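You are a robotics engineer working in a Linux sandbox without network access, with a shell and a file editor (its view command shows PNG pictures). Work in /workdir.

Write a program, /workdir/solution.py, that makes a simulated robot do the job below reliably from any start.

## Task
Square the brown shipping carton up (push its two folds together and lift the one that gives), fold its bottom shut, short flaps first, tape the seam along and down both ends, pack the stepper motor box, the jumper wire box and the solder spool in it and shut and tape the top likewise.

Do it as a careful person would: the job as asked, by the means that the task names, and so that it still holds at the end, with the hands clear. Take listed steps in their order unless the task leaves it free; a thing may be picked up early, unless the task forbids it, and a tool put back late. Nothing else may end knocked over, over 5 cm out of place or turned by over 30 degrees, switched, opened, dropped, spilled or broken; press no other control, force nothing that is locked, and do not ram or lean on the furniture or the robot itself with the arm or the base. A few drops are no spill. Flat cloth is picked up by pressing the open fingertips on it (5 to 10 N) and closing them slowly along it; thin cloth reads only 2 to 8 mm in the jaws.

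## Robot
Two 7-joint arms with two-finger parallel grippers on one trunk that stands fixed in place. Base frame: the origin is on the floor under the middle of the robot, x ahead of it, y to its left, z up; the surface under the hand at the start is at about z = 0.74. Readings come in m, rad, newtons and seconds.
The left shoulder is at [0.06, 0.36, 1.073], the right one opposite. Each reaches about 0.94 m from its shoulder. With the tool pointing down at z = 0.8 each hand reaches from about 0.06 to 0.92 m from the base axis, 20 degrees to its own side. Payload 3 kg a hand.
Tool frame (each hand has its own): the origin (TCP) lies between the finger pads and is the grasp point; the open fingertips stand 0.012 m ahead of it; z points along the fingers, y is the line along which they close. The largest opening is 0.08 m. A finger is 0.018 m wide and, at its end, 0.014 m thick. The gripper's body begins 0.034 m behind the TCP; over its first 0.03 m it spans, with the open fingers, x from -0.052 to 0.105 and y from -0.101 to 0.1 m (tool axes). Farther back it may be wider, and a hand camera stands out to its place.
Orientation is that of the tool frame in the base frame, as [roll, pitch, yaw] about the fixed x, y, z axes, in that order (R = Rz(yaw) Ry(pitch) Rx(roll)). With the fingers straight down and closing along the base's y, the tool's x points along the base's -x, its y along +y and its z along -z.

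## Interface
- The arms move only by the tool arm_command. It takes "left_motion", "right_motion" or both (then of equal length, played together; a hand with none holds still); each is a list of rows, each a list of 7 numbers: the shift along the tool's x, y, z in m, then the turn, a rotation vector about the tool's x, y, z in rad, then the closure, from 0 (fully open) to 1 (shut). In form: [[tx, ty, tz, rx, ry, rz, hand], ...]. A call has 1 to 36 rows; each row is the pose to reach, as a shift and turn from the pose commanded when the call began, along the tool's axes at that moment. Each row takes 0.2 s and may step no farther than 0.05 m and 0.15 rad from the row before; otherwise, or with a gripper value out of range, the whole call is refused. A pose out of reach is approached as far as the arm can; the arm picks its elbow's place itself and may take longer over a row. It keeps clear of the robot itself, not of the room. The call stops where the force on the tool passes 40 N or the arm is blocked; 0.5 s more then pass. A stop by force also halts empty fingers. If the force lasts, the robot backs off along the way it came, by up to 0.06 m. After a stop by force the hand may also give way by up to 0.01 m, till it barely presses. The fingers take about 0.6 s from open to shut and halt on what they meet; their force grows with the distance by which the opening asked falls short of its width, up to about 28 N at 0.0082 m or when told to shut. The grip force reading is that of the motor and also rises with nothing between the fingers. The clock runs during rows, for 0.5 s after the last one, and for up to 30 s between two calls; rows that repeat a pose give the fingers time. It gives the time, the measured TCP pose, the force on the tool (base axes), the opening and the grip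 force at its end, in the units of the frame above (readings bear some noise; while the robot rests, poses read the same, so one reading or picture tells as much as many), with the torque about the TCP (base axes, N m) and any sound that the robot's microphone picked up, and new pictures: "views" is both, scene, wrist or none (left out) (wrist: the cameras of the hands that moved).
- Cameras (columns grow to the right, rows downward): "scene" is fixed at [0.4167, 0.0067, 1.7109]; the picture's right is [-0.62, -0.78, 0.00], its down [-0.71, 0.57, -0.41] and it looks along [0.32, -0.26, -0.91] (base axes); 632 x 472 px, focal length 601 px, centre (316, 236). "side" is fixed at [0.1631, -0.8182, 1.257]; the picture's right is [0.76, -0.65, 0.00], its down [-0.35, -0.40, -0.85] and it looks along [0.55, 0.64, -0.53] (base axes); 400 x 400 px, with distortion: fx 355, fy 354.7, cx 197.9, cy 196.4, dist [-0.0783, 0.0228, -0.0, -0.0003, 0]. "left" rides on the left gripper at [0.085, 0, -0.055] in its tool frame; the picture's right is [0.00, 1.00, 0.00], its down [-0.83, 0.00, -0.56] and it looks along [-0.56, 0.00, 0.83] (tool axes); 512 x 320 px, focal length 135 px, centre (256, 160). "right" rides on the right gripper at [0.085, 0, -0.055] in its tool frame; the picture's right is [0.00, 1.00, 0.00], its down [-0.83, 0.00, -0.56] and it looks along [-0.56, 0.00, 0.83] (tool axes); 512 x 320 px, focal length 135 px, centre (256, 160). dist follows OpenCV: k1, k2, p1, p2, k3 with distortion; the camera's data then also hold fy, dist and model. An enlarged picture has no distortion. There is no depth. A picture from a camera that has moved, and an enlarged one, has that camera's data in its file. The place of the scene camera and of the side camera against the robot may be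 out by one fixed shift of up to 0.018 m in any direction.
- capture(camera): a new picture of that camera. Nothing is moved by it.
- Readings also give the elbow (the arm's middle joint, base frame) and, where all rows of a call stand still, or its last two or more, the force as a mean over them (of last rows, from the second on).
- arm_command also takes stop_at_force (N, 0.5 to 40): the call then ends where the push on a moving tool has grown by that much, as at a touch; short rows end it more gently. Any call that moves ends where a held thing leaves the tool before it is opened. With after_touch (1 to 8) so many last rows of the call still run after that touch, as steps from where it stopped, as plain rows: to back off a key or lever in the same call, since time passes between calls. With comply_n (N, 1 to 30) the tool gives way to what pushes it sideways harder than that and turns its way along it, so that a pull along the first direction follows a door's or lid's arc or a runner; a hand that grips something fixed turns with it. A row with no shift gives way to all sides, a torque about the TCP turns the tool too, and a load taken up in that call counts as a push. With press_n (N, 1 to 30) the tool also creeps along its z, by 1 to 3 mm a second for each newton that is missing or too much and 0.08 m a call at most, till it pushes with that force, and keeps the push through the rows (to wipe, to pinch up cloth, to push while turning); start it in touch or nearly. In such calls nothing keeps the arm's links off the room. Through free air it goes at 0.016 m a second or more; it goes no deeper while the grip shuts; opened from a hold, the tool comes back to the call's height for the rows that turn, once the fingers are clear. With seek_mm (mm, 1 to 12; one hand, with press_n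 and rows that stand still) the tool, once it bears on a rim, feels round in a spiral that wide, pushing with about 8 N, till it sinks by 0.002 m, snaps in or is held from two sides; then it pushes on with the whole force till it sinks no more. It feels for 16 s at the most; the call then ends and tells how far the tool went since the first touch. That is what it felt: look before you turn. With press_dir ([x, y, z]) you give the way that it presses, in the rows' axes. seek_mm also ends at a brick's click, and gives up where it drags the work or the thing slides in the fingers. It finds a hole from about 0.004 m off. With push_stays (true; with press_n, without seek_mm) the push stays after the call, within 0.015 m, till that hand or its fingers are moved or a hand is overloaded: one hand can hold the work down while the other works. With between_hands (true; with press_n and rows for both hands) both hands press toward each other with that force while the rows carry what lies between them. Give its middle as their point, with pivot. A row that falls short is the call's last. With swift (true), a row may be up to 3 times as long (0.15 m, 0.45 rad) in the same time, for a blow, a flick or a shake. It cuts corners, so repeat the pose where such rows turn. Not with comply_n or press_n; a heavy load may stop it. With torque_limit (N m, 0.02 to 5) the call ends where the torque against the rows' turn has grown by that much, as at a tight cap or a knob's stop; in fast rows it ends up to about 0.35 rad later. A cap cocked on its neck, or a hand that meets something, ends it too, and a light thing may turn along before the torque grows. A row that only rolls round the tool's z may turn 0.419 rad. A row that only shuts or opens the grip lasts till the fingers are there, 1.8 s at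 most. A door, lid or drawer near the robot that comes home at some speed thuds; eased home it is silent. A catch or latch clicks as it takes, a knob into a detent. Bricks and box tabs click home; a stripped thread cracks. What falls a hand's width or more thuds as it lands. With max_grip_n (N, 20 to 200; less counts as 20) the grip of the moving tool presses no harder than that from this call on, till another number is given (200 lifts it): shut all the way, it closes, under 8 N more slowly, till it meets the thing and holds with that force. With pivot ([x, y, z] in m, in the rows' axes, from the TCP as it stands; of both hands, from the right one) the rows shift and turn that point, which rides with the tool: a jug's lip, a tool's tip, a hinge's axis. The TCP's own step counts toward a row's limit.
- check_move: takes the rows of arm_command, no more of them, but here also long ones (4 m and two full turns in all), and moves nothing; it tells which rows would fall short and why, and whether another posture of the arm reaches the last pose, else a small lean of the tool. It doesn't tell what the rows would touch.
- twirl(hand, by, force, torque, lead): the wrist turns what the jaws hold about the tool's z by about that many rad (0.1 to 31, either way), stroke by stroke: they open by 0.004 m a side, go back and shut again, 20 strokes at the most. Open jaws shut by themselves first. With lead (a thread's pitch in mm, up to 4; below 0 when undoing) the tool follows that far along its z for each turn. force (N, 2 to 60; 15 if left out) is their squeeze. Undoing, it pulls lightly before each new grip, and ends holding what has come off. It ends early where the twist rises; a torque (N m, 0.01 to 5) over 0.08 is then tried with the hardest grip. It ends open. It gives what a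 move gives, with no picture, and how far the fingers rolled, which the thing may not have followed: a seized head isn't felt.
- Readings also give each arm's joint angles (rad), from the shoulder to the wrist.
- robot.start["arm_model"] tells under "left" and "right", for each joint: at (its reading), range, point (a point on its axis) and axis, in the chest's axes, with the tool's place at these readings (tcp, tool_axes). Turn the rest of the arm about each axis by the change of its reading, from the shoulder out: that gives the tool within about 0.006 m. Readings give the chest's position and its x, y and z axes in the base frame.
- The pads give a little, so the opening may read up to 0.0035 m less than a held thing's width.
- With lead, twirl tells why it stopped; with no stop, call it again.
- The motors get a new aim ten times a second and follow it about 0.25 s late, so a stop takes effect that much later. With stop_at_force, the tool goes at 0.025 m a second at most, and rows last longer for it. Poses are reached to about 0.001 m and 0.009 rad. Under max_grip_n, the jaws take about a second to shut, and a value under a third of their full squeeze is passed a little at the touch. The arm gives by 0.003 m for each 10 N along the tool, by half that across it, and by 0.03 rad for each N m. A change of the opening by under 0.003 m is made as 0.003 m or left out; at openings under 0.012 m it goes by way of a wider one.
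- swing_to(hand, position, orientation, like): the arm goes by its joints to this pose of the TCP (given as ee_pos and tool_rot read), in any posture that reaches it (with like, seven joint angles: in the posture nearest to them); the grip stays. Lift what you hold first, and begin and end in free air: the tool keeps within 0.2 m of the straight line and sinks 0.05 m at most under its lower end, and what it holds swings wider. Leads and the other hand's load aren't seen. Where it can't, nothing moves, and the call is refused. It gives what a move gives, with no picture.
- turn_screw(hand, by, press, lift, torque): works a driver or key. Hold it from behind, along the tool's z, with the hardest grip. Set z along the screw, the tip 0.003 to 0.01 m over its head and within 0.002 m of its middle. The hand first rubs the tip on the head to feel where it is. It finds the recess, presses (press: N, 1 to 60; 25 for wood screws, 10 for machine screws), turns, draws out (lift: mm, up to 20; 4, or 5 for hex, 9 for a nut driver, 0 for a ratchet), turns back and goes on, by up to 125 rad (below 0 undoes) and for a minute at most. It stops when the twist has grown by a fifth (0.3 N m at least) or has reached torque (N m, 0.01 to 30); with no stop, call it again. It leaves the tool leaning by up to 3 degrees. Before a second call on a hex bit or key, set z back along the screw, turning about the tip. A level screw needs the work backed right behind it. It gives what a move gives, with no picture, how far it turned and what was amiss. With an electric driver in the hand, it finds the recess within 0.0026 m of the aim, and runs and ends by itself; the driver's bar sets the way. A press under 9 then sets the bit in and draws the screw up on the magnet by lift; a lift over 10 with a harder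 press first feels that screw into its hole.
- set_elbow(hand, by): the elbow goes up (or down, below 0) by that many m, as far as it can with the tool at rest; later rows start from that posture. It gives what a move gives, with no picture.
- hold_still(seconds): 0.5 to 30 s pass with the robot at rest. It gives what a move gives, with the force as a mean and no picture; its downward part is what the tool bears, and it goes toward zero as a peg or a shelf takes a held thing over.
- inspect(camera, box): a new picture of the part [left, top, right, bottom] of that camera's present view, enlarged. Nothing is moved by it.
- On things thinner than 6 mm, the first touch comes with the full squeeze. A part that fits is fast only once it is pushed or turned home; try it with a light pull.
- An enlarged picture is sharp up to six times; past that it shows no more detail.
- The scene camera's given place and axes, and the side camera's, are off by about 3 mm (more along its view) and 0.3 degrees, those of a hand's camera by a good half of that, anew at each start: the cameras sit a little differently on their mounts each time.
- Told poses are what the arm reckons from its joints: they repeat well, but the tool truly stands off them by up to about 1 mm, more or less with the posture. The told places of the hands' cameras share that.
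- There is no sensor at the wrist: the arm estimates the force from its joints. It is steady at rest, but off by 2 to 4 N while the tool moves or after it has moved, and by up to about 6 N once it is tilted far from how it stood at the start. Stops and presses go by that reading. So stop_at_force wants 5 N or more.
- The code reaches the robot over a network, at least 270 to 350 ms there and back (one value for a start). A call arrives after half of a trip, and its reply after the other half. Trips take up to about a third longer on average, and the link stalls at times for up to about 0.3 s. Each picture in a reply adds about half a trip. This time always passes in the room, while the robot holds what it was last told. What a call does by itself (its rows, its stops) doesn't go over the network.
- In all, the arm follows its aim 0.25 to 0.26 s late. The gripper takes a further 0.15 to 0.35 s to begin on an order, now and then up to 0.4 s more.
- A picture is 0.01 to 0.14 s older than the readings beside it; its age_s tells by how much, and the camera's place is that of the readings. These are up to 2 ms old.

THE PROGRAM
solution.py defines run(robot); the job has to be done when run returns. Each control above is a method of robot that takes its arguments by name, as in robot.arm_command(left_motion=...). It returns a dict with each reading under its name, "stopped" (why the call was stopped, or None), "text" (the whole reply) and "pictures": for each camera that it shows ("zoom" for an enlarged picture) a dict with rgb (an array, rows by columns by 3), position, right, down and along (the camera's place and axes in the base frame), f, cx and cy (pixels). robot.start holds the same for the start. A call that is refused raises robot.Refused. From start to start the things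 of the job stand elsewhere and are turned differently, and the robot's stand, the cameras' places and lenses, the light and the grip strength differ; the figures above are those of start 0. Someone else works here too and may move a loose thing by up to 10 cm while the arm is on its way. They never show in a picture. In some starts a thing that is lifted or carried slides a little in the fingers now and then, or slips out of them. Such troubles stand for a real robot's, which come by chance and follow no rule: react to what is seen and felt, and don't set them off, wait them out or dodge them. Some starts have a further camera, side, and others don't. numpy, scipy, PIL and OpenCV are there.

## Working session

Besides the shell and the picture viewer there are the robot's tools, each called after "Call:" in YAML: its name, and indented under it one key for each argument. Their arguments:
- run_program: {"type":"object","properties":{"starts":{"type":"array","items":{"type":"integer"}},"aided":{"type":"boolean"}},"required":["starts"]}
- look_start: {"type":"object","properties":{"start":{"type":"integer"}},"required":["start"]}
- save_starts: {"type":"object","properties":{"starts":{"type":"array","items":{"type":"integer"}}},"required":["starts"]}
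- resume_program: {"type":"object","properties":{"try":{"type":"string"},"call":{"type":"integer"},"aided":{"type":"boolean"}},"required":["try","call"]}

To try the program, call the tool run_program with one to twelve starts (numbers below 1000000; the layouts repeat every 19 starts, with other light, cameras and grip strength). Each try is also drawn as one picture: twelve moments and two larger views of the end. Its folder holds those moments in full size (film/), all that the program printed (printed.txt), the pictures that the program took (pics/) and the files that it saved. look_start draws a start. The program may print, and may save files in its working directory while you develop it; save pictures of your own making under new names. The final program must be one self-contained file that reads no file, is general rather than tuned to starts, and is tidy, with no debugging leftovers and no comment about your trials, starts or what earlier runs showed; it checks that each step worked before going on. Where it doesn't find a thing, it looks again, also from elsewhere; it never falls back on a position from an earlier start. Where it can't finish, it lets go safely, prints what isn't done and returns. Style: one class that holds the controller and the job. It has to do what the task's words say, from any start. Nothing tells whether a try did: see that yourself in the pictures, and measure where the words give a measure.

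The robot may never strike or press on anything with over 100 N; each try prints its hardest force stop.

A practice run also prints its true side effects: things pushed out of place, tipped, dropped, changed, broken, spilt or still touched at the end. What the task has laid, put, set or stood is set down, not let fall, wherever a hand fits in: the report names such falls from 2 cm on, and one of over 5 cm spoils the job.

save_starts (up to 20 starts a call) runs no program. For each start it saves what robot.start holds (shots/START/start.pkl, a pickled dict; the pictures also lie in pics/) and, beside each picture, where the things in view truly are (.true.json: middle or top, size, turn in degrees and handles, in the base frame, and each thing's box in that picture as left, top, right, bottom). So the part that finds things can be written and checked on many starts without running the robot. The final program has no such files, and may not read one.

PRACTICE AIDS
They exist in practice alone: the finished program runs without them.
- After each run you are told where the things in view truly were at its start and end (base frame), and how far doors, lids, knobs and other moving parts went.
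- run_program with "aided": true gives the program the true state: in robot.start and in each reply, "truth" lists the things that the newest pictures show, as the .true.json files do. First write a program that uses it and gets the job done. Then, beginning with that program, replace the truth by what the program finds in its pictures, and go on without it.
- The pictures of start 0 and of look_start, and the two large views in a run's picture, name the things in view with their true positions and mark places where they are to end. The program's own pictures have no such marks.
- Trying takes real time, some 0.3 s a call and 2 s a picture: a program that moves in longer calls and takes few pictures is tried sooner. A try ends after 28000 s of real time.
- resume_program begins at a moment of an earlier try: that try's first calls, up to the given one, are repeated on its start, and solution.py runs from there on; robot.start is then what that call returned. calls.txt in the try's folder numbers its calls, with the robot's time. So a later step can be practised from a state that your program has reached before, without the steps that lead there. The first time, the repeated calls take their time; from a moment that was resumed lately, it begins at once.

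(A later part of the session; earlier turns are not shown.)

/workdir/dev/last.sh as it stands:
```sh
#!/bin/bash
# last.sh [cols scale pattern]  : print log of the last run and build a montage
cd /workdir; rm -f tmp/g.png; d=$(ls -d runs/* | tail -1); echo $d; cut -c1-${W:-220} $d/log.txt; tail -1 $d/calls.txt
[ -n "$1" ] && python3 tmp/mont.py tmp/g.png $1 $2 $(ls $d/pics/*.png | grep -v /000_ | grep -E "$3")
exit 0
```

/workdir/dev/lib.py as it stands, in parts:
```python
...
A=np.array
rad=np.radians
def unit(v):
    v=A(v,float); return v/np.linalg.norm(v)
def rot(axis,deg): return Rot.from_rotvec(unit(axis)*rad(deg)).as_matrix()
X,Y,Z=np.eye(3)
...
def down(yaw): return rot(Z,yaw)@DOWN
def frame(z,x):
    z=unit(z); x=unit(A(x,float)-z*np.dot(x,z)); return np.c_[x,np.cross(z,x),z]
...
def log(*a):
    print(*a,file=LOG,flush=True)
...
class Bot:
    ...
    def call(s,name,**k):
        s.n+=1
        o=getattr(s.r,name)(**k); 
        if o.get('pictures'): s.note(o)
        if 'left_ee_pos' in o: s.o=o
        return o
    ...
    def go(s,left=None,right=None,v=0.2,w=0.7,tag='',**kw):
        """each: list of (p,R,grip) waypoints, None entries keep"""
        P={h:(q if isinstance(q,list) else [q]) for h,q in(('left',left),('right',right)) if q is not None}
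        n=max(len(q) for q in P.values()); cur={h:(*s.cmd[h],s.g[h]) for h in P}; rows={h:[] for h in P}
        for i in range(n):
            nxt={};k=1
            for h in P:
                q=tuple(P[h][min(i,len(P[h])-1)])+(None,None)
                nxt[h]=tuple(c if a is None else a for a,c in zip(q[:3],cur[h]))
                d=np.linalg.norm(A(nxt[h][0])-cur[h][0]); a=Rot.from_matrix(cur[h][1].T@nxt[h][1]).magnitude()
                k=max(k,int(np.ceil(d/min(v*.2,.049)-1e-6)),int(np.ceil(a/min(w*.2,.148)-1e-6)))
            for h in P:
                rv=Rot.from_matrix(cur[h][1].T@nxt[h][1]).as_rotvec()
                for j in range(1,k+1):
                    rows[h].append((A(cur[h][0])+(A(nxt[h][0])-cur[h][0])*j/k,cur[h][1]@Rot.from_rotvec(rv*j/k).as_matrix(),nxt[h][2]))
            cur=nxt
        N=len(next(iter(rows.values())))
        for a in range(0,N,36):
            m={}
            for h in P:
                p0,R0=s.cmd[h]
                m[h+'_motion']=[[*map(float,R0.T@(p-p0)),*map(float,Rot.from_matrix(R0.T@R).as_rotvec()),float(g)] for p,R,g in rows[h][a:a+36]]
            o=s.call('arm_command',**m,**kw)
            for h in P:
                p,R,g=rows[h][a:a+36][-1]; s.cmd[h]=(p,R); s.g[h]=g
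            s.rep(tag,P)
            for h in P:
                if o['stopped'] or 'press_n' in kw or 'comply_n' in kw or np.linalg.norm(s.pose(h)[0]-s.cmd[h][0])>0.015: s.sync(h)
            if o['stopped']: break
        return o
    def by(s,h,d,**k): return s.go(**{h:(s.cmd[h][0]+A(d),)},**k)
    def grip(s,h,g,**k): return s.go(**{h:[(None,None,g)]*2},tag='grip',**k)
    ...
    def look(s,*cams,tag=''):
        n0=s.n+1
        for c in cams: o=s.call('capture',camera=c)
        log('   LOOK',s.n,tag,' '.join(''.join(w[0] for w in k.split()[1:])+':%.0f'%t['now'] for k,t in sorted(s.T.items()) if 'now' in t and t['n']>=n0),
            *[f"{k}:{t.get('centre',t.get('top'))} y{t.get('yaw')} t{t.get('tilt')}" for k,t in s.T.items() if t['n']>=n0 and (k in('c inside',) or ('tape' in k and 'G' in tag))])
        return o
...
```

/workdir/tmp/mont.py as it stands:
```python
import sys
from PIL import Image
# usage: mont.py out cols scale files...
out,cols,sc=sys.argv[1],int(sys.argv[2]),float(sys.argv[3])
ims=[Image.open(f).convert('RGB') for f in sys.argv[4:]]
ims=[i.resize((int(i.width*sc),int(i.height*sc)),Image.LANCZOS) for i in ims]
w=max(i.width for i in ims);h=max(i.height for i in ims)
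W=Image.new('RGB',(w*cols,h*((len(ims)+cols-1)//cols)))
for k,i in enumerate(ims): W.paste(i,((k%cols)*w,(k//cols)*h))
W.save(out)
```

```bash
cd /workdir; cat > dev/steps.py <<'E'
TZ=0.74
def both(b,P,**k): return b.go(left=[p[0] for p in P],right=[p[1] for p in P],**k)
def flat_pose(b):
    a=A(b.T['c back wall']['pivot']); u=A(b.T['c left wall']['pivot'])-a; u[2]=0; u=unit(u); a[2]=TZ
    return a+0.185*u,np.degrees(np.arctan2(u[1],u[0]))
def square(b,B,u=Y):
    w=np.cross(Z,u); C=B-0.22*u; a=B-0.37*u; z=Z*0.015; g=0.3
    RL,RR=frame(-Z,u),frame(-Z,-u)
    b.go(left=(B+u*0.025+Z*0.06,RL,g),right=(a-u*0.025+Z*0.06,RR,g))
    b.go(left=[(B+u*0.025+z,),(B+u*0.007+z,)],right=[(a-u*0.025+z,),(a-u*0.007+z,)],v=0.04,tag='clamp')
    def at(ang,F):
        t=rad(ang); d=F/2400
        tilt=22*np.clip((ang-20)/25,0,1); e=B+u*(0.018-d)+Z*0.003
        back=max(0,0.019-0.068/np.tan(t))+max(0,ang-112)*0.0012
        L=(e+rot(w,tilt)@(-0.009*u+0.012*Z)+u*back,rot(w,tilt)@RL)
        depth=0.005+0.012*np.clip((ang-30)/50,0,1)
        lean=rot(w,35*np.clip((ang-55)/50,0,1))
        c=C+u*(-0.15*np.cos(t)-0.003*np.sin(t)+d)+Z*(0.003+0.153*np.sin(t))
        return L,(c+lean@(-0.009*u+(0.012-depth)*Z),lean@RR)
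    def sweep(angs,F=lambda a:0,**k): both(b,[at(x,F(x)) for x in angs],**k)
    sweep([2],lambda a:28,v=0.02,tag='push')
    sweep(range(3,12),lambda a:28,v=0.04)
    sweep(range(12,61,2),lambda a:max(2,28*(12/a)**1.6),v=0.05)
    sweep(range(60,115,3),v=0.08)
    sweep(range(114,135,2),v=0.08,tag='134')
    b.call('hold_still',seconds=2)
    b.go(right=[(at(x,0)[1][0]+Z*0.0006*(134-x),) for x in range(134,85,-3)],v=0.08)
    b.go(right=(b.cmd['right'][0]-u*0.09+Z*0.02,RR),left=(b.cmd['left'][0]+u*0.04+Z*0.18,RL))
E
cat > dev/e4.py <<'E'
def run(robot):
    b=Bot(robot)
    t=b.T['jumper wire box']; c=A(t['centre']); R=down(t['yaw']-90)
    b.go(left=[(c+Z*0.1,R,0),(c+Z*0.02,)],right=(A([.45,-.45,1.0]),down(0)))
    b.go(left=(c+Z*0.002,),v=0.04); b.grip('left',1,max_grip_n=20)
    d=A([.80,.22,c[2]+0.002])
    b.go(left=[(c+Z*0.06,),(d+Z*0.06,),(d+Z*0.01,)]); b.go(left=(d,),v=0.03); b.grip('left',0)
    b.go(left=[(d+Z*0.15,),(A([.45,.25,1.0]),down(0))])
    b.look('scene','side')
    c,a=flat_pose(b); log('flat',c,a)
    R=down(a-90)
    b.go(right=(c+Z*0.04,R,0))
    b.go(right=(c+Z*0.015,),v=0.02,tag='press')
    b.go(right=(c+Z*0.015,rot(Z,-30)@R),w=0.4,tag='turn')
    b.go(right=(c+Z*0.15,)); b.look('side','right'); log('flat',*flat_pose(b))
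    c,a=flat_pose(b); R=down(a-90)
    b.go(right=(c+Z*0.04,R,0))
    b.go(right=(c+Z*0.015,),v=0.02,tag='press')
    B=A([.58,.03,TZ]); 
    b.go(right=(B-0.185*Y+Z*0.015,down(0)),v=0.08,w=0.4,tag='drag')
    b.by('right',Z*0.15); b.look('side','right'); log('flat',*flat_pose(b))
    square(b,B)
    b.look('side','scene',tag='free')
    for k in('c left wall','c right wall','c back wall'): log(b.T[k])
E
cat > dev/mk.sh <<'E'
#!/bin/bash
cat /workdir/dev/lib.py /workdir/dev/steps.py "$@" > /workdir/solution.py; python3 -m py_compile /workdir/solution.py
E
dev/mk.sh dev/e4.py
```

```text
(no output)
```

Call:
run_program:
  starts: [2]
  aided: true

```text
start 2: the program ran to its end; ended at 69 s after 33 calls; force stops 0; side effects: none; picture: runs/013_start2/film.png
truly, at the start (base frame, m): brown shipping carton middle [0.562, -0.084, 0.742], turned -93.0 degrees; stepper motor box middle [0.848, -0.01, 0.764], turned 120.0 degrees; brown shipping carton inside top [0.518, -0.081, 0.818], turned -93.0 degrees; jumper wire box middle [0.636, 0.107, 0.755], turned 81.0 degrees; solder spool middle [0.813, 0.095, 0.755], turned 72.0 degrees; brown shipping carton back wall middle [0.553, -0.233, 0.751], turned to 178.0 degrees (shut 90.0, open 0.0); brown shipping carton right wall middle [0.551, -0.269, 0.744], turned to 2.0 degrees (shut 90.0, open 0.0); brown shipping carton back top flap middle [0.642, -0.238, 0.751], turned to 0.0 degrees (shut 90.0, open 0.0); brown shipping carton back bottom flap middle [0.465, -0.228, 0.751], turned to 0.0 degrees (shut 90.0, open 0.0); brown shipping carton right bottom flap middle [0.467, -0.264, 0.744], turned to -0.0 degrees (shut 90.0, open 0.0); purple resistor block middle [0.712, 0.418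, 0.765], turned -90.0 degrees; brown shipping carton front top flap middle [0.651, -0.089, 0.742], turned to 0.0 degrees (shut 90.0, open 0.0); brown shipping carton left wall middle [0.564, -0.049, 0.748], turned to 2.0 degrees (shut 90.0, open 0.0); brown shipping carton front bottom flap middle [0.473, -0.079, 0.742], turned to 0.0 degrees (shut 90.0, open 0.0); brown shipping carton left top flap middle [0.649, -0.053, 0.748], turned to 0.0 degrees (shut 90.0, open 0.0); blue resistor block middle [0.782, 0.418, 0.765], turned -90.0 degrees
truly, at the end (base frame, m): brown shipping carton middle [0.571, -0.057, 0.742], turned -91.0 degrees; stepper motor box middle [0.848, -0.01, 0.764], turned 120.0 degrees; brown shipping carton inside top [0.526, -0.056, 0.818], turned -91.0 degrees; jumper wire box middle [0.8, 0.22, 0.755], turned 81.0 degrees; solder spool middle [0.813, 0.095, 0.755], turned 72.0 degrees; brown shipping carton right wall middle [0.569, -0.176, 0.818], turned to 84.7 degrees (shut 90.0, open 0.0); brown shipping carton left wall middle [0.572, 0.048, 0.819], turned to 84.7 degrees (shut 90.0, open 0.0); brown shipping carton right top flap middle [0.653, -0.176, 0.818], turned to 1.4 degrees (shut 90.0, open 0.0); brown shipping carton right bottom flap middle [0.484, -0.174, 0.818], turned to 0.0 degrees (shut 90.0, open 0.0); brown shipping carton left top flap middle [0.657, 0.046, 0.819], turned to -0.0 degrees (shut 90.0, open 0.0); brown shipping carton left bottom flap middle [0.488, 0.049, 0.819], turned to -0.0 degrees (shut 90.0, open 0.0); brown shipping carton back wall middle [0.57, -0.071, 0.895], turned to 95.3 degrees (shut 90.0, open 0.0); brown shipping carton back top flap middle [0.659, -0.072, 0.895], turned to 0.0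 degrees (shut 90.0, open 0.0); brown shipping carton back bottom flap middle [0.482, -0.069, 0.895], turned to 0.0 degrees (shut 90.0, open 0.0); purple resistor block middle [0.712, 0.418, 0.765], turned -90.0 degrees; brown shipping carton front top flap middle [0.659, -0.059, 0.742], turned to 0.8 degrees (shut 90.0, open 0.0)
truly, parts that move: brown shipping carton back wall turns from 90 (shut) to 0 (open) degrees: 178 at the start, 46.9 to 178 on the way, 95.3 at the end; brown shipping carton right wall turns from 90 (shut) to 0 (open) degrees: 2 at the start, 2 to 133.1 on the way, 84.7 at the end; brown shipping carton back top flap turns from 90 (shut) to 0 (open) degrees: 0 at the start, 0 to 0 on the way, 0 at the end; brown shipping carton back bottom flap turns from 90 (shut) to 0 (open) degrees: 0 at the start, 0 to 0 on the way, 0 at the end; brown shipping carton right bottom flap turns from 90 (shut) to 0 (open) degrees: -0 at the start, -0 to -0 on the way, 0 at the end; brown shipping carton front top flap turns from 90 (shut) to 0 (open) degrees: 0 at the start, 0 to 0.8 on the way, 0.8 at the end; brown shipping carton left wall turns from 90 (shut) to 0 (open) degrees: 2 at the start, 2 to 133.1 on the way, 84.7 at the end; brown shipping carton front bottom flap turns from 90 (shut) to 0 (open) degrees: 0 at the start, 0 to 0.1 on the way, 0.1 at the end
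```

```bash
cd /workdir; dev/last.sh 3 1 side
```

```text
runs/013_start2
#3 t6 grip l p[0.6357 0.1068 0.757 ] e[-0.3 -0.2  0. ] er0.1 F[-1.0, 0.1, 0.4] gap0.0474 g19.9
#6 t12 grip l p[0.7998 0.2192 0.7572] e[-0.2 -0.8  0.2] er0.1 F[-0.5, -0.3, 0.3] gap0.08 g0.0
   LOOK 9  bbf:0 btf:0 bw:178 fbf:0 lbf:0 lw:2 rbf:-0 rw:2 c inside:[0.518, -0.081, 0.818] y-93.0 tNone
flat [ 0.558  -0.1583  0.74  ] 86.60286708066023
#11 t22 press r p[ 0.5584 -0.1583  0.7645] e[0.4 0.  9.5] er0.3 F[-5.0, -2.9, 22.6] gap0.08 g0.1
#12 t25 turn r p[ 0.5621 -0.1571  0.7647] e[4.1 1.2 9.7] er1.0 F[5.0, 0.7, 19.5] gap0.08 g0.1
   LOOK 15  bbf:0 btf:0 bw:178 fbf:0 ftf:0 lbf:0 ltf:0 lw:2 rbf:-0 rtf:-0 rw:2 c inside:[0.529, -0.073, 0.818] y-103.0 tNone
flat [ 0.5561 -0.1566  0.74  ] 77.16118372009922
#17 t31 press r p[ 0.5569 -0.1562  0.7647] e[0.8 0.4 9.7] er0.3 F[-7.1, -3.5, 22.1] gap0.08 g0.1
#18 t32 drag r p[ 0.5802 -0.1536  0.7644] e[0.2 1.4 9.4] er0.6 F[-6.3, -1.5, 22.7] gap0.0794 g0.0
   LOOK 21  bbf:0 btf:0 bw:178 fbf:0 ftf:0 lbf:0 ltf:0 lw:2 rbf:-0 rtf:-0 rw:2 c inside:[0.538, -0.076, 0.818] y-95.0 tNone
flat [ 0.5763 -0.1546  0.74  ] 85.56128363229531
#23 t41 clamp l p[0.5808 0.0411 0.7552] e[0.8 4.1 0.2] er0.6 F[-2.7, 11.3, 2.4] gap0.0566 g1.0
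#23 t41 clamp r p[ 0.5804 -0.3517  0.7553] e[ 0.4 -4.7  0.3] er0.7 F[2.7, -11.0, -1.1] gap0.0563 g1.0
#24 t42 push l p[0.5814 0.0398 0.755 ] e[ 1.4 12.5  0. ] er1.7 F[-4.7, 29.9, 6.6] gap0.057 g2.6
#24 t42 push r p[ 0.5825 -0.3505  0.7564] e[  2.5 -13.2   1.1] er2.4 F[7.4, -28.0, 0.8] gap0.0573 g2.8
#28 t58 134 l p[0.5804 0.1546 0.7575] e[ 0.4 -0.6  0. ] er0.3 F[-1.8, 0.5, -1.2] gap0.056 g0.1
#28 t58 134 r p[ 0.5798 -0.0978  0.8548] e[-0.2  0.4  0.7] er0.2 F[4.3, -1.1, 4.2] gap0.056 g0.1
   LOOK 33 free bbf:0 btf:0 bw:95 ftf:1 lbf:-0 ltf:-0 lw:85 rbf:0 rtf:1 rw:85 c inside:[0.526, -0.056, 0.818] y-91.0 tNone
{'name': 'brown shipping carton left wall', 'centre': [0.572, 0.048, 0.819], 'moves': 'turns', 'axis': [-1.0, 0.02, 0.0], 'pivot': [0.572, 0.039, 0.893], 'now': 84.7, 'shut_open': [90.0, 0.0], 'n': 33}
{'name': 'brown shipping carton right wall', 'centre': [0.569, -0.176, 0.818], 'moves': 'turns', 'axis': [-1.0, 0.02, 0.0], 'pivot': [0.569, -0.167, 0.743], 'now': 84.7, 'shut_open': [90.0, 0.0], 'n': 33}
{'name': 'brown shipping carton back wall', 'centre': [0.57, -0.071, 0.895], 'moves': 'turns', 'axis': [-1.0, 0.02, 0.0], 'pivot': [0.568, -0.181, 0.893], 'now': 95.3, 'shut_open': [90.0, 0.0], 'n': 33}
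33 68.8 s capture
```

```bash
cd /workdir
cat > dev/e5.py <<'E'
def run(robot):
    b=Bot(robot)
    c=A([.5705,-.064,.8185]); Q0=rot(Z,-1)
    pitch=15
    def hands(c,Q,out=0.0,g=None,skew=0):
        P=[]
        for s in(1,-1):
            R=rot(Y,pitch)@frame(X,-Z)
            P.append((c+Q@A([-0.108-out,s*0.1115-skew,0.028]),Q@R,g))
        return P
    P=hands(c,Q0,0.05,0.5,0.003)
    for h,p in zip(('left','right'),P):
        o=b.call('check_move',**{h+'_motion':[[*map(float,b.cmd[h][1].T@(p[0]-b.cmd[h][0])),*map(float,Rot.from_matrix(b.cmd[h][1].T@p[1]).as_rotvec()),0.5]]}); log(o['text'][:400])
    b.go(left=(A([.42,.12,1.0]),down(0)),right=(A([.42,-.27,1.0]),down(0)),tag='+')
    b.go(left=(P[0][0]+A([0,.04,.05]),P[0][1],.5),right=(P[1][0]+A([0,-.04,.05]),P[1][1],.5),tag='+')
    both(b,[P],tag='+'); b.look('side')
    both(b,[hands(c,Q0,0,0.5,0.003)],v=0.05,tag='in')
    both(b,[hands(c,Q0,0,1,0.002)]*4+[hands(c,Q0,0,1,0)],tag='pinch'); b.look('side')
    c2=A([.60,-.064,TZ+0.16])
    both(b,[hands(c+Z*0.07,Q0)],v=0.08,tag='lift'); b.look('side')
    both(b,[hands((c+Z*0.07)*(1-s)+c2*s,Q0@rot(Y,90*s)) for s in np.linspace(0,1,19)],tag='flip+'); b.look('side')
    both(b,[hands(c2,rot(Z,60*s)@Q0@rot(Y,90)) for s in np.linspace(0,1,13)],tag='yaw+'); b.look('side')
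    Q=rot(Z,60)@Q0@rot(Y,90); c2[2]=TZ+0.126
    both(b,[hands(c2,Q)],v=0.03,tag='down')
    both(b,[hands(c2,Q,0,0.7)]*4)
    both(b,[hands(c2,Q,0.08,0.7)]); b.look('side','scene')
    for k,t in b.T.items():
        if k.startswith('c ') and 'top' not in k: log(k,t.get('centre'),t.get('pivot'),t.get('axis'),t.get('now'),t['n'])
E
dev/mk.sh dev/e5.py
```

```text
(no output)
```

Call:
resume_program:
  try: "013_start2"
  call: 33
  aided: true

```text
start 2: the program crashed; ended at 91 s after 17 calls; force stops 0; side effects: spares carton left bottom is still touched; picture: runs/014_start2/film.png
truly, at the start (base frame, m): brown shipping carton middle [0.562, -0.084, 0.742], turned -93.0 degrees; stepper motor box middle [0.848, -0.01, 0.764], turned 120.0 degrees; brown shipping carton inside top [0.518, -0.081, 0.818], turned -93.0 degrees; jumper wire box middle [0.636, 0.107, 0.755], turned 81.0 degrees; solder spool middle [0.813, 0.095, 0.755], turned 72.0 degrees; brown shipping carton back wall middle [0.553, -0.233, 0.751], turned to 178.0 degrees (shut 90.0, open 0.0); brown shipping carton right wall middle [0.551, -0.269, 0.744], turned to 2.0 degrees (shut 90.0, open 0.0); brown shipping carton back top flap middle [0.642, -0.238, 0.751], turned to 0.0 degrees (shut 90.0, open 0.0); brown shipping carton back bottom flap middle [0.465, -0.228, 0.751], turned to 0.0 degrees (shut 90.0, open 0.0); brown shipping carton right bottom flap middle [0.467, -0.264, 0.744], turned to -0.0 degrees (shut 90.0, open 0.0); purple resistor block middle [0.712, 0.418, 0.765], turned -90.0 degrees; brown shipping carton front top flap middle [0.651, -0.089, 0.742], turned to 0.0 degrees (shut 90.0, open 0.0); brown shipping carton left wall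 middle [0.564, -0.049, 0.748], turned to 2.0 degrees (shut 90.0, open 0.0); brown shipping carton front bottom flap middle [0.473, -0.079, 0.742], turned to 0.0 degrees (shut 90.0, open 0.0); brown shipping carton left top flap middle [0.649, -0.053, 0.748], turned to 0.0 degrees (shut 90.0, open 0.0); blue resistor block middle [0.782, 0.418, 0.765], turned -90.0 degrees
truly, at the end (base frame, m): brown shipping carton middle [0.582, -0.062, 0.774], turned -90.0 degrees; stepper motor box middle [0.848, -0.01, 0.764], turned 120.0 degrees; brown shipping carton inside top [0.55, -0.072, 0.856], turned -90.0 degrees; jumper wire box middle [0.8, 0.22, 0.755], turned 81.0 degrees; solder spool middle [0.813, 0.095, 0.755], turned 72.0 degrees; brown shipping carton left bottom flap middle [0.511, 0.048, 0.876], turned to -0.5 degrees (shut 90.0, open 0.0); brown shipping carton right bottom flap middle [0.509, -0.174, 0.85], turned to 0.0 degrees (shut 90.0, open 0.0); brown shipping carton back bottom flap middle [0.518, -0.063, 0.939], turned to 0.0 degrees (shut 90.0, open 0.0); brown shipping carton left wall middle [0.595, 0.049, 0.863], turned to 97.3 degrees (shut 90.0, open 0.0); brown shipping carton right wall middle [0.593, -0.173, 0.836], turned to 97.3 degrees (shut 90.0, open 0.0); brown shipping carton front bottom flap middle [0.494, -0.063, 0.788], turned to 0.1 degrees (shut 90.0, open 0.0); brown shipping carton back wall middle [0.606, -0.062, 0.925], turned to 82.7 degrees (shut 90.0, open 0.0); brown shipping carton left top flap middle [0.678, 0.05, 0.85], turned to -0.0 degrees (shut 90.0, open 0.0); brown shipping carton back top flap middle [0.694, -0.061, 0.911], turned to 0.0 degrees (shut 90.0, open 0.0); brown shipping carton right top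 flap middle [0.677, -0.171, 0.823], turned to 1.4 degrees (shut 90.0, open 0.0); brown shipping carton front top flap middle [0.669, -0.061, 0.76], turned to 0.8 degrees (shut 90.0, open 0.0)
truly, parts that move: brown shipping carton back wall turns from 90 (shut) to 0 (open) degrees: 178 at the start, 46.9 to 178 on the way, 82.7 at the end; brown shipping carton right wall turns from 90 (shut) to 0 (open) degrees: 2 at the start, 2 to 133.1 on the way, 97.3 at the end; brown shipping carton back top flap turns from 90 (shut) to 0 (open) degrees: 0 at the start, 0 to 0 on the way, 0 at the end; brown shipping carton back bottom flap turns from 90 (shut) to 0 (open) degrees: 0 at the start, 0 to 0 on the way, 0 at the end; brown shipping carton right bottom flap turns from 90 (shut) to 0 (open) degrees: -0 at the start, -0 to -0 on the way, 0 at the end; brown shipping carton front top flap turns from 90 (shut) to 0 (open) degrees: 0 at the start, 0 to 0.8 on the way, 0.8 at the end; brown shipping carton left wall turns from 90 (shut) to 0 (open) degrees: 2 at the start, 2 to 133.1 on the way, 97.3 at the end; brown shipping carton front bottom flap turns from 90 (shut) to 0 (open) degrees: 0 at the start, 0 to 0.1 on the way, 0.1 at the end
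Traceback (most recent call last):
  File "solution.py", line 143, in run
    both(b,[hands(c2,Q)],v=0.03,tag='down')
    ~~~~^^^^^^^^^^^^^^^^^^^^^^^^^^^^^^^^^^^
  File "solution.py", line 93, in both
    def both(b,P,**k): return b.go(left=[p[0] for p in P],right=[p[1] for p in P],**k)
                              ~~~~^^^^^^^^^^^^^^^^^^^^^^^^^^^^^^^^^^^^^^^^^^^^^^^^^^^^
  File "solution.py", line 62, in go
    o=s.call('arm_command',**m,**kw)
  File "solution.py", line 29, in call
    o=getattr(s.r,name)(**k);
Refused: row 1 steps farther than a row can; nothing moved
```

```bash
cd /workdir; dev/last.sh 3 1 side
```

```text
runs/014_start2
left hand would fall short: row 1 (row 1: joint 5, 7 at its end (1 is at the shoulder); short by 0.016 m and 0.122 rad; no clear posture reaches the last pose from here; it does with the tool turned by [-0.07, 0.0, -0.24
right hand would fall short: row 1 (row 1: joint 5, 7 at its end (1 is at the shoulder); short by 0.044 m and 0.384 rad; another posture of the arm reaches the last pose)
#3 t74 + l p[0.4194 0.1196 0.9991] e[-0.6 -0.4 -0.9] er0.5 F[-0.7, -0.6, -1.5] gap0.056 g0.1 M[-0.09, -0.01, 0.0] q[-0.16 -0.34  0.74  2.54  0.29  0.87  0.36]
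#3 t74 + r p[ 0.4202 -0.2705  1.0001] e[ 0.2 -0.5  0.1] er0.1 F[1.7, -0.3, 0.4] gap0.056 g0.2 M[0.05, -0.05, -0.05] q[-0.06 -0.47  0.31  2.72  0.18  0.88  0.1 ]
#4 t78 + l p[0.4146 0.087  0.8959] e[ 0.2 -0.2 -0.6] er0.5 F[-1.8, 0.0, -2.5] gap0.0406 g0.0 M[-0.18, -0.2, -0.04] q[-0.71 -1.37  2.13  2.83  0.63 -0.44  1.28]
#4 t78 + r p[ 0.4102 -0.2156  0.8976] e[-0.3  0.1  1.1] er0.2 F[1.0, 0.1, -0.5] gap0.04 g0.0 M[-0.01, -0.32, -0.03] q[-0.43 -1.73  2.26  2.75  2.85  0.2  -0.6 ]
#5 t80 + l p[0.4137 0.0519 0.8523] e[-0.7  4.7  5.8] er0.4 F[-0.1, -1.4, -1.6] gap0.0406 g0.1 M[-0.06, -0.04, 0.06] q[-0.78 -1.41  2.28  2.61  1.08 -0.4   0.92]
#5 t80 + r p[ 0.4093 -0.1877  0.8651] e[ -1.2 -12.   18.6] er0.8 F[0.7, 0.4, 0.4] gap0.04 g0.0 M[0.09, -0.35, -0.23] q[-0.48 -1.73  2.28  2.63  2.84  0.11 -0.58]
    !! ["left hand out of reach, approached as far as the arm can: row 2 (row 2: the arm would meet the robot's body; s", 'right hand out of reach, approached as far as the arm can: row 2 (row 2: joint 2, 5 at its end (1
   LOOK 6  bbf:0 btf:0 bw:95 fbf:0 ftf:1 lbf:-0 ltf:-0 lw:85 rbf:0 rtf:1 rw:85 c inside:[0.526, -0.056, 0.818] y-91.0 tNone
#7 t82 in l p[0.4305 0.0514 0.8521] e[-33.9   5.    5.6] er0.5 F[-2.1, -0.8, -1.9] gap0.0406 g0.0
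#7 t82 in r p[ 0.4159 -0.185   0.8635] e[-44.6  -8.4  17. ] er1.1 F[0.0, -0.2, -0.9] gap0.04 g0.1
    !! ['right hand out of reach, approached as far as the arm can: row 2 (row 2: joint 2, 5 at its end (1 is at the sh']
#8 t84 pinch l p[0.4479 0.0502 0.8492] e[-16.6   0.8   2.7] er0.2 F[-0.6, 0.0, -1.2] gap0.0048 g4.4
#8 t84 pinch r p[ 0.4197 -0.1834  0.8629] e[-40.9  -9.8  16.4] er1.4 F[0.9, -0.4, 0.1] gap0.0 g19.8
    !! ['right hand out of reach, approached as far as the arm can: row 1 (row 1: joint 2, 5 at its end (1 is at the sh']
   LOOK 9  bbf:0 btf:0 bw:90 fbf:0 ftf:1 lbf:0 ltf:-0 lw:90 rbf:0 rtf:1 rw:90 c inside:[0.526, -0.063, 0.819] y-91.0 tNone
#10 t86 lift l p[0.4612 0.0489 0.9033] e[ -3.3  -0.5 -13.2] er0.1 F[-0.2, -1.0, -3.2] gap0.0029 g23.3
#10 t86 lift r p[ 0.4429 -0.1779  0.8937] e[-17.7  -4.3 -22.8] er0.8 F[0.6, -0.9, -1.3] gap0.0 g19.2
    !! ["right hand out of reach, approached as far as the arm can: row 4 (row 4: the arm would meet the robot's body; "]
   LOOK 11  bbf:0 btf:0 bw:76 fbf:0 ftf:1 lbf:0 ltf:-0 lw:104 rbf:0 rtf:1 rw:104 c inside:[0.539, -0.079, 0.843] y-91.0 tNone
#12 t87 flip+ l p[0.4611 0.0488 0.9032] e[-168.8    1.8 -104.8] er90.0 F[0.0, -1.2, -3.3] gap0.0029 g23.8 M[-0.13, -0.06, 0.07] q[-0.87 -1.35  2.07  2.65  0.66 -0.43  1.11]
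#12 t87 flip+ r p[ 0.4429 -0.1779  0.8937] e[-183.1   -1.9 -114.3] er89.3 F[0.5, -0.9, -1.2] gap0.0 g19.3 M[0.09, -0.52, 0.03] q[-0.6  -1.72  2.13  2.6   2.83  0.18 -0.73]
    !! ["right hand out of reach, approached as far as the arm can: row 1 (row 1: the arm would meet the robot's body; "]
   LOOK 13  bbf:0 btf:0 bw:76 fbf:0 ftf:1 lbf:0 ltf:-0 lw:104 rbf:0 rtf:1 rw:104 c inside:[0.539, -0.079, 0.843] y-91.0 tNone
#14 t89 yaw+ l p[0.4748 0.0484 0.912 ] e[-44.  31. -96.] er98.6 F[-1.2, -1.2, -2.2] gap0.0029 g23.9 M[-0.09, -0.14, 0.02] q[-0.97 -1.13  2.01  2.66  0.5  -0.44  1.03]
#14 t89 yaw+ r p[ 0.4427 -0.1779  0.8937] e[-267.3  -80.5 -114.3] er104.0 F[0.9, 1.0, -1.5] gap0.0 g19.8 M[0.08, -0.46, -0.25] q[-0.6  -1.72  2.13  2.6   2.83  0.18 -0.73]
    !! ["right hand out of reach, approached as far as the arm can: row 1 (row 1: the arm would meet the robot's body; "]
   LOOK 15  bbf:0 btf:0 bw:82 fbf:0 ftf:1 lbf:-1 ltf:-0 lw:98 rbf:0 rtf:1 rw:98 c inside:[0.548, -0.073, 0.854] y-91.0 tNone
#16 t90 down l p[0.4765 0.0482 0.9131] e[-30.7  22.6 -44.5] er70.7 F[-1.3, -0.4, -3.3] gap0.0029 g23.6
#16 t90 down r p[ 0.4429 -0.1778  0.8937] e[-196.2  -59.   -59. ] er76.4 F[1.4, 1.6, -0.6] gap0.0 g19.7
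    !! ["right hand out of reach, approached as far as the arm can: row 1 (row 1: the arm would meet the robot's body; "]
49 90.5 s arm_command
```

View /workdir/tmp/g.png

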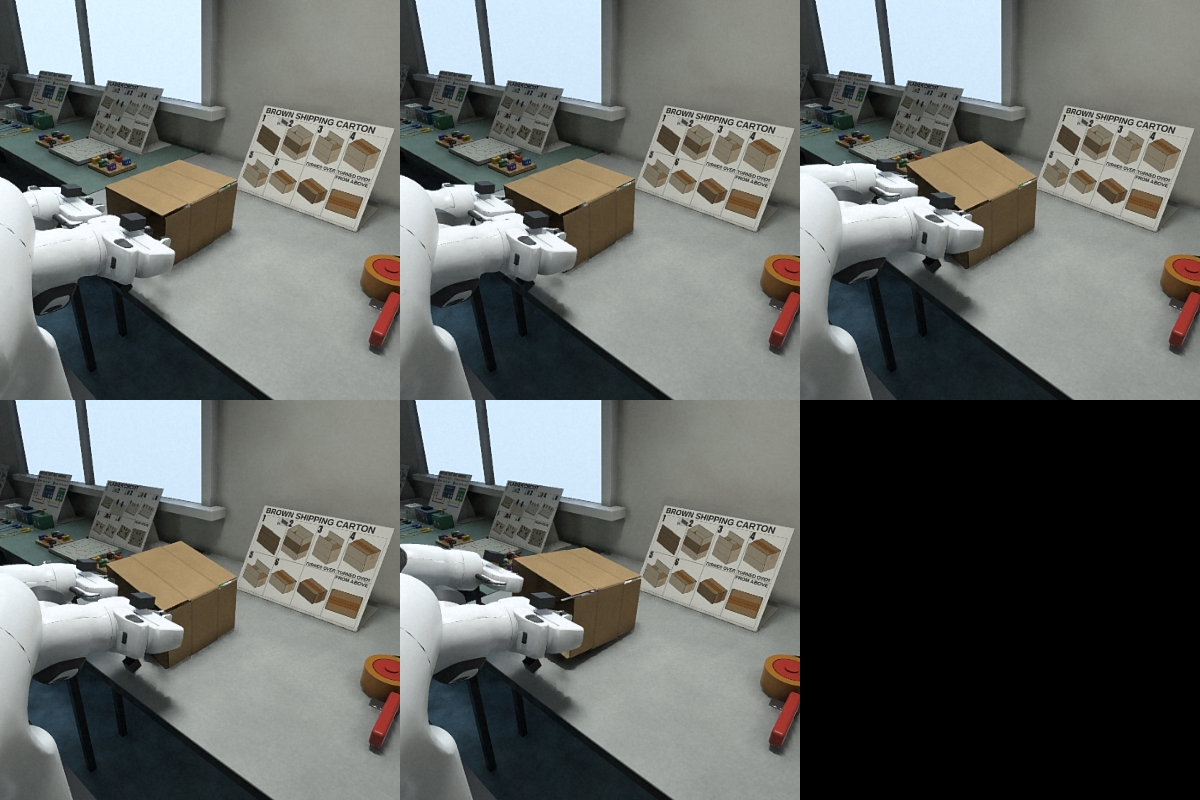

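```bash
cd /workdir
python3 - <<'E'
import re
s=open('/workdir/dev/lib.py').read()
s=s.replace("            if o['stopped']: break\n","            if o['stopped'] or 'out of reach' in o['text']:\n                if 'out of reach' in o['text']: raise SystemExit('reach')\n                break\n")
open('/workdir/dev/lib.py','w').write(s)
E
cat > dev/e5.py <<'E'
def run(robot):
    b=Bot(robot)
    c=A([.5705,-.064,.8185]); Q0=rot(Z,-1)
    def hands(c,Q,out=0.0,g=0.45):
        return [(c+Q@A([0,s*(0.113+0.012+out),0.034]),Q@frame(-s*Y,-X),g) for s in(1,-1)]
    P=hands(c+Z*0.06,Q0,0.05)
    b.go(left=(A([.55,.15,1.0]),down(0)),right=(A([.55,-.27,1.0]),down(0)),tag='+')
    both(b,[P,hands(c,Q0,0.03)],tag='+')
    both(b,[hands(c,Q0,-0.004)],v=0.03,tag='in'); b.look('side')
    c2=A([.58,-.064,TZ+0.16])
    both(b,[hands(c+Z*0.07,Q0,-.004)],v=0.08,tag='lift'); b.look('side')
    both(b,[hands((c+Z*0.07)*(1-s)+c2*s,Q0@rot(Y,90*s),-.004) for s in np.linspace(0,1,19)],tag='flip+'); b.look('side')
    Q=Q0@rot(Y,90); c2[2]=TZ+0.126
    both(b,[hands(c2,Q,-.004)],v=0.03,tag='down')
    both(b,[hands(c2,Q,0.01)],v=0.03)
    both(b,[hands(c2,Q,0.05),hands(c2+Z*0.15,Q,0.08)],tag='+'); 
    b.go(left=(A([.45,.2,1.1]),down(0)),right=(A([.45,-.35,1.1]),down(0)),tag='+')
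    b.look('side','scene')
    for k,t in b.T.items():
        if k.startswith('c ') and 'top' not in k: log(k,t.get('centre'),t.get('pivot'),t.get('axis'),t.get('now'),t['n'])
E
dev/mk.sh dev/e5.py
```

```text
(no output)
```

Call:
resume_program:
  try: "013_start2"
  call: 33
  aided: true

```text
start 2: the program ran to its end; ended at 97 s after 14 calls; force stops 0; side effects: none; picture: runs/015_start2/film.png
truly, at the start (base frame, m): brown shipping carton middle [0.562, -0.084, 0.742], turned -93.0 degrees; stepper motor box middle [0.848, -0.01, 0.764], turned 120.0 degrees; brown shipping carton inside top [0.518, -0.081, 0.818], turned -93.0 degrees; jumper wire box middle [0.636, 0.107, 0.755], turned 81.0 degrees; solder spool middle [0.813, 0.095, 0.755], turned 72.0 degrees; brown shipping carton back wall middle [0.553, -0.233, 0.751], turned to 178.0 degrees (shut 90.0, open 0.0); brown shipping carton right wall middle [0.551, -0.269, 0.744], turned to 2.0 degrees (shut 90.0, open 0.0); brown shipping carton back top flap middle [0.642, -0.238, 0.751], turned to 0.0 degrees (shut 90.0, open 0.0); brown shipping carton back bottom flap middle [0.465, -0.228, 0.751], turned to 0.0 degrees (shut 90.0, open 0.0); brown shipping carton right bottom flap middle [0.467, -0.264, 0.744], turned to -0.0 degrees (shut 90.0, open 0.0); purple resistor block middle [0.712, 0.418, 0.765], turned -90.0 degrees; brown shipping carton front top flap middle [0.651, -0.089, 0.742], turned to 0.0 degrees (shut 90.0, open 0.0); brown shipping carton left wall middle [0.564, -0.049, 0.748], turned to 2.0 degrees (shut 90.0, open 0.0); brown shipping carton front bottom flap middle [0.473, -0.079, 0.742], turned to 0.0 degrees (shut 90.0, open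 0.0); brown shipping carton left top flap middle [0.649, -0.053, 0.748], turned to 0.0 degrees (shut 90.0, open 0.0); blue resistor block middle [0.782, 0.418, 0.765], turned -90.0 degrees
truly, at the end (base frame, m): brown shipping carton middle [0.503, -0.063, 0.866], turned -91.0 degrees; stepper motor box middle [0.848, -0.01, 0.764], turned 120.0 degrees; brown shipping carton inside top [0.58, -0.065, 0.911], turned -91.0 degrees; jumper wire box middle [0.8, 0.22, 0.755], turned 81.0 degrees; solder spool middle [0.813, 0.095, 0.755], turned 72.0 degrees; brown shipping carton left bottom flap middle [0.583, 0.048, 0.951], turned to -0.0 degrees (shut 90.0, open 0.0); brown shipping carton right bottom flap middle [0.577, -0.176, 0.951], turned to 0.0 degrees (shut 90.0, open 0.0); brown shipping carton front bottom flap middle [0.503, -0.063, 0.955], turned to 0.1 degrees (shut 90.0, open 0.0); brown shipping carton left wall middle [0.583, 0.048, 0.866], turned to 90.5 degrees (shut 90.0, open 0.0); brown shipping carton right wall middle [0.578, -0.176, 0.866], turned to 90.5 degrees (shut 90.0, open 0.0); brown shipping carton back bottom flap middle [0.657, -0.065, 0.955], turned to 0.0 degrees (shut 90.0, open 0.0); brown shipping carton left top flap middle [0.583, 0.048, 0.782], turned to -0.0 degrees (shut 90.0, open 0.0); brown shipping carton right top flap middle [0.577, -0.175, 0.782], turned to 1.4 degrees (shut 90.0, open 0.0); brown shipping carton back wall middle [0.657, -0.065, 0.866], turned to 89.5 degrees (shut 90.0, open 0.0); brown shipping carton front top flap middle [0.504, -0.063, 0.778], turned to 0.8 degrees (shut 90.0, open 0.0)
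truly, parts that move: brown shipping carton back wall turns from 90 (shut) to 0 (open) degrees: 178 at the start, 89.4 to 178 on the way, 89.5 at the end; brown shipping carton right wall turns from 90 (shut) to 0 (open) degrees: 2 at the start, 2 to 90.6 on the way, 90.5 at the end; brown shipping carton back top flap turns from 90 (shut) to 0 (open) degrees: 0 at the start, 0 to 0.2 on the way, -0 at the end; brown shipping carton back bottom flap turns from 90 (shut) to 0 (open) degrees: 0 at the start, 0 to 0 on the way, 0 at the end; brown shipping carton right bottom flap turns from 90 (shut) to 0 (open) degrees: -0 at the start, -0 to -0 on the way, 0 at the end; brown shipping carton front top flap turns from 90 (shut) to 0 (open) degrees: 0 at the start, 0 to 0.8 on the way, 0.8 at the end; brown shipping carton left wall turns from 90 (shut) to 0 (open) degrees: 2 at the start, 2 to 90.6 on the way, 90.5 at the end; brown shipping carton front bottom flap turns from 90 (shut) to 0 (open) degrees: 0 at the start, 0 to 0.1 on the way, 0.1 at the end
```

```bash
cd /workdir; dev/last.sh 4 0.8 side
```

```text
runs/015_start2
#1 t73 + l p[0.5495 0.1488 0.9993] e[-0.5 -1.2 -0.7] er0.3 F[-0.3, -0.1, -0.5] gap0.056 g0.1 M[-0.17, 0.06, -0.11] q[-0.15  0.05  0.56  2.22 -0.04  0.88  0.43]
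#1 t73 + r p[ 0.5505 -0.2706  1.0002] e[ 0.5 -0.6  0.2] er0.3 F[1.6, 0.0, 1.2] gap0.056 g0.2 M[-0.03, 0.09, 0.0] q[ 0.   -0.06  0.18  2.33  0.02  0.87  0.17]
#2 t77 + l p[0.5728 0.09   0.8523] e[-0.4 -1.  -0.2] er0.5 F[-1.8, -0.2, -1.1] gap0.0435 g0.0 M[-0.34, 0.14, 0.09] q[-0.44  0.84  0.6   2.05  1.39  1.18 -1.18]
#2 t77 + r p[ 0.5672 -0.2189  0.853 ] e[-0.6  0.1  0.5] er0.4 F[0.1, -1.0, 0.5] gap0.0442 g0.0 M[0.33, -0.2, 0.11] q[-0.26  0.7   0.12  2.09  1.41  1.55 -1.2 ]
#3 t79 in l p[0.573  0.0616 0.8518] e[ 0.4  4.6 -0.7] er0.2 F[-3.0, 10.3, 2.5] gap0.0435 g0.0
#3 t79 in r p[ 0.5689 -0.1902  0.8532] e[ 0.5 -5.2  0.7] er0.5 F[0.4, -10.2, 1.3] gap0.0442 g0.5
   LOOK 4  bbf:0 btf:0 bw:90 fbf:0 ftf:1 lbf:-0 ltf:-0 lw:90 rbf:0 rtf:1 rw:90 c inside:[0.527, -0.063, 0.818] y-91.0 tNone
#5 t81 lift l p[0.5734 0.0614 0.9214] e[ 0.8  4.4 -1.1] er0.2 F[-1.4, 8.8, -2.1] gap0.0435 g0.1
#5 t81 lift r p[ 0.5692 -0.1903  0.9217] e[ 0.8 -5.3 -0.8] er0.5 F[1.0, -9.9, -1.5] gap0.0442 g0.6
   LOOK 6  bbf:0 btf:0 bw:90 fbf:0 lbf:-0 ltf:-0 lw:90 rbf:0 rtf:1 rw:90 c inside:[0.527, -0.063, 0.888] y-91.0 tNone
#7 t86 flip+ l p[0.6167 0.0609 0.8989] e[ 0.6  4.5 -1.1] er0.1 F[-1.8, 9.1, -1.3] gap0.0435 g0.1 M[-0.34, 0.1, -0.09] q[-0.35  0.79  0.6   1.94  1.44  1.18  0.51]
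#7 t86 flip+ r p[ 0.6126 -0.1909  0.8996] e[ 0.7 -5.3 -0.4] er0.3 F[-0.4, -8.4, -0.8] gap0.0442 g0.2 M[0.23, -0.27, 0.21] q[-0.19  0.64  0.13  2.01  1.47  1.53  0.5 ]
   LOOK 8  bbf:0 btf:0 bw:90 fbf:0 ftf:1 lbf:-0 ltf:-0 lw:90 rbf:0 rtf:1 rw:90 c inside:[0.58, -0.065, 0.943] y-91.0 tNone
#9 t89 down l p[0.6178 0.0604 0.8671] e[1.7 4.  1.1] er0.2 F[-1.5, 9.0, 4.7] gap0.0435 g0.0
#9 t89 down r p[ 0.6123 -0.1913  0.867 ] e[ 0.4 -5.7  1. ] er0.3 F[1.2, -10.3, 2.5] gap0.0442 g0.1
#11 t92 + l p[0.6167 0.1395 1.0155] e[-0.9 -0.9 -0.5] er0.1 F[-0.5, -1.5, 0.0] gap0.0435 g0.1 M[-0.32, 0.06, -0.05] q[-0.52  0.48  0.61  2.06  1.41  1.36  0.69]
#11 t92 + r p[ 0.6101 -0.27    1.0156] e[-0.3 -0.4 -0.4] er0.4 F[0.3, -0.8, -0.6] gap0.0442 g0.1 M[0.35, -0.28, 0.13] q[-0.3   0.4   0.08  2.06  1.38  1.68  0.68]
#12 t96 + l p[0.4499 0.1997 1.0995] e[-0.1 -0.3 -0.5] er0.4 F[-1.2, -0.7, -0.6] gap0.0435 g0.0 M[-0.12, -0.15, 0.06] q[-0.36 -0.52  0.67  2.4   0.35  1.18  0.09]
#12 t96 + r p[ 0.4505 -0.3504  1.1009] e[ 0.5 -0.4  0.9] er0.2 F[0.6, 0.2, 0.0] gap0.0442 g0.1 M[-0.03, -0.09, 0.03] q[-0.16 -0.51  0.16  2.5   0.09  1.16 -0.05]
   LOOK 14  bbf:0 bw:90 fbf:0 ftf:1 lbf:-0 ltf:-0 lw:90 rbf:0 rtf:1 rw:90 c inside:[0.58, -0.065, 0.911] y-91.0 tNone
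c inside None None None None 14
c right wall [0.578, -0.176, 0.866] [0.502, -0.173, 0.866] [0.0, 0.0, 1.0] 90.5 14
c left wall [0.583, 0.048, 0.866] [0.658, 0.045, 0.866] [0.0, 0.0, 1.0] 90.5 14
c right bottom flap [0.577, -0.176, 0.951] [0.577, -0.176, 0.913] [-1.0, 0.02, 0.0] 0.0 14
c left bottom flap [0.583, 0.048, 0.951] [0.583, 0.048, 0.913] [1.0, -0.02, 0.0] -0.0 14
c back wall [0.657, -0.065, 0.866] [0.652, -0.175, 0.866] [0.0, 0.0, 1.0] 89.5 14
c back bottom flap [0.657, -0.065, 0.955] [0.657, -0.065, 0.917] [-0.03, -1.0, 0.0] 0.0 14
c front bottom flap [0.503, -0.063, 0.955] [0.503, -0.063, 0.917] [0.03, 1.0, 0.0] 0.1 14
47 97.2 s capture
```

View /workdir/tmp/g.png

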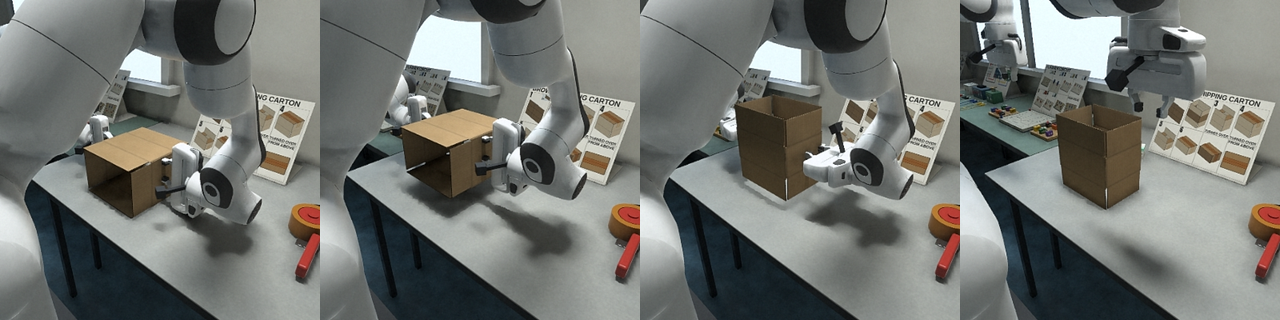

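```bash
cd /workdir
cat > dev/e6.py <<'E'
def run(robot):
    b=Bot(robot)
    c=A([.580,-.064,.9135]); Q=rot(Z,-1.3)
    def tip(s,th,r,lat=0,rho=0.0125):
        t=rad(th); i=r*np.sin(t)-rho*np.cos(t); h=r*np.cos(t)+rho*np.sin(t)
        return c+Q@A([lat,s*(0.1115-i),h])
    def P1(th,back=0):
        out=[]
        for s in(1,-1):
            R=Q@frame(A([0,-s*np.cos(rad(30)),-np.sin(rad(30))]),Z)
            out.append((tip(s,th,np.interp(th,[0,30,60,95],[.06,.055,.033,.023]))-R[:,2]*0.003+Q@Y*s*back,R,0.3))
        return out
    both(b,[P1(0,0.04)],tag='+')
    both(b,[P1(t) for t in range(0,31,5)],v=0.04,tag='30'); b.look('side')
    both(b,[P1(t) for t in range(30,61,5)],v=0.04,tag='60'); b.look('side')
    both(b,[P1(t) for t in range(60,96,5)],v=0.04,tag='95'); b.look('side','scene')
    both(b,[P1(t) for t in range(95,19,-10)]+[P1(20,0.06)],v=0.06); b.look('side','scene')
    b.go(left=(A([.45,.2,1.1]),down(0)),right=(tip(-1,45,0.05)+Z*0.1,Q@down(-30),1),tag='+')
    s=-1; R=b.cmd['right'][1]
    def P2(th): return (tip(s,th,np.interp(th,[40,90,135],[.06,.045,.035]),0.007,0.002)+Q@Y*0.012*np.clip((th-90)/10,-1,1)+Z*0.012,R)
    b.go(right=[P2(t) for t in range(30,91,5)],v=0.04,tag='90'); b.look('side','right')
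    b.go(right=[P2(t) for t in range(90,116,5)],v=0.04,tag='115'); b.look('side','right')
    b.go(right=[P2(t) for t in range(115,136,5)],v=0.04,tag='135'); b.look('side','right')
    b.by('right',Z*0.13,v=0.08); b.look('side','right')
E
dev/mk.sh dev/e6.py
```

```text
(no output)
```

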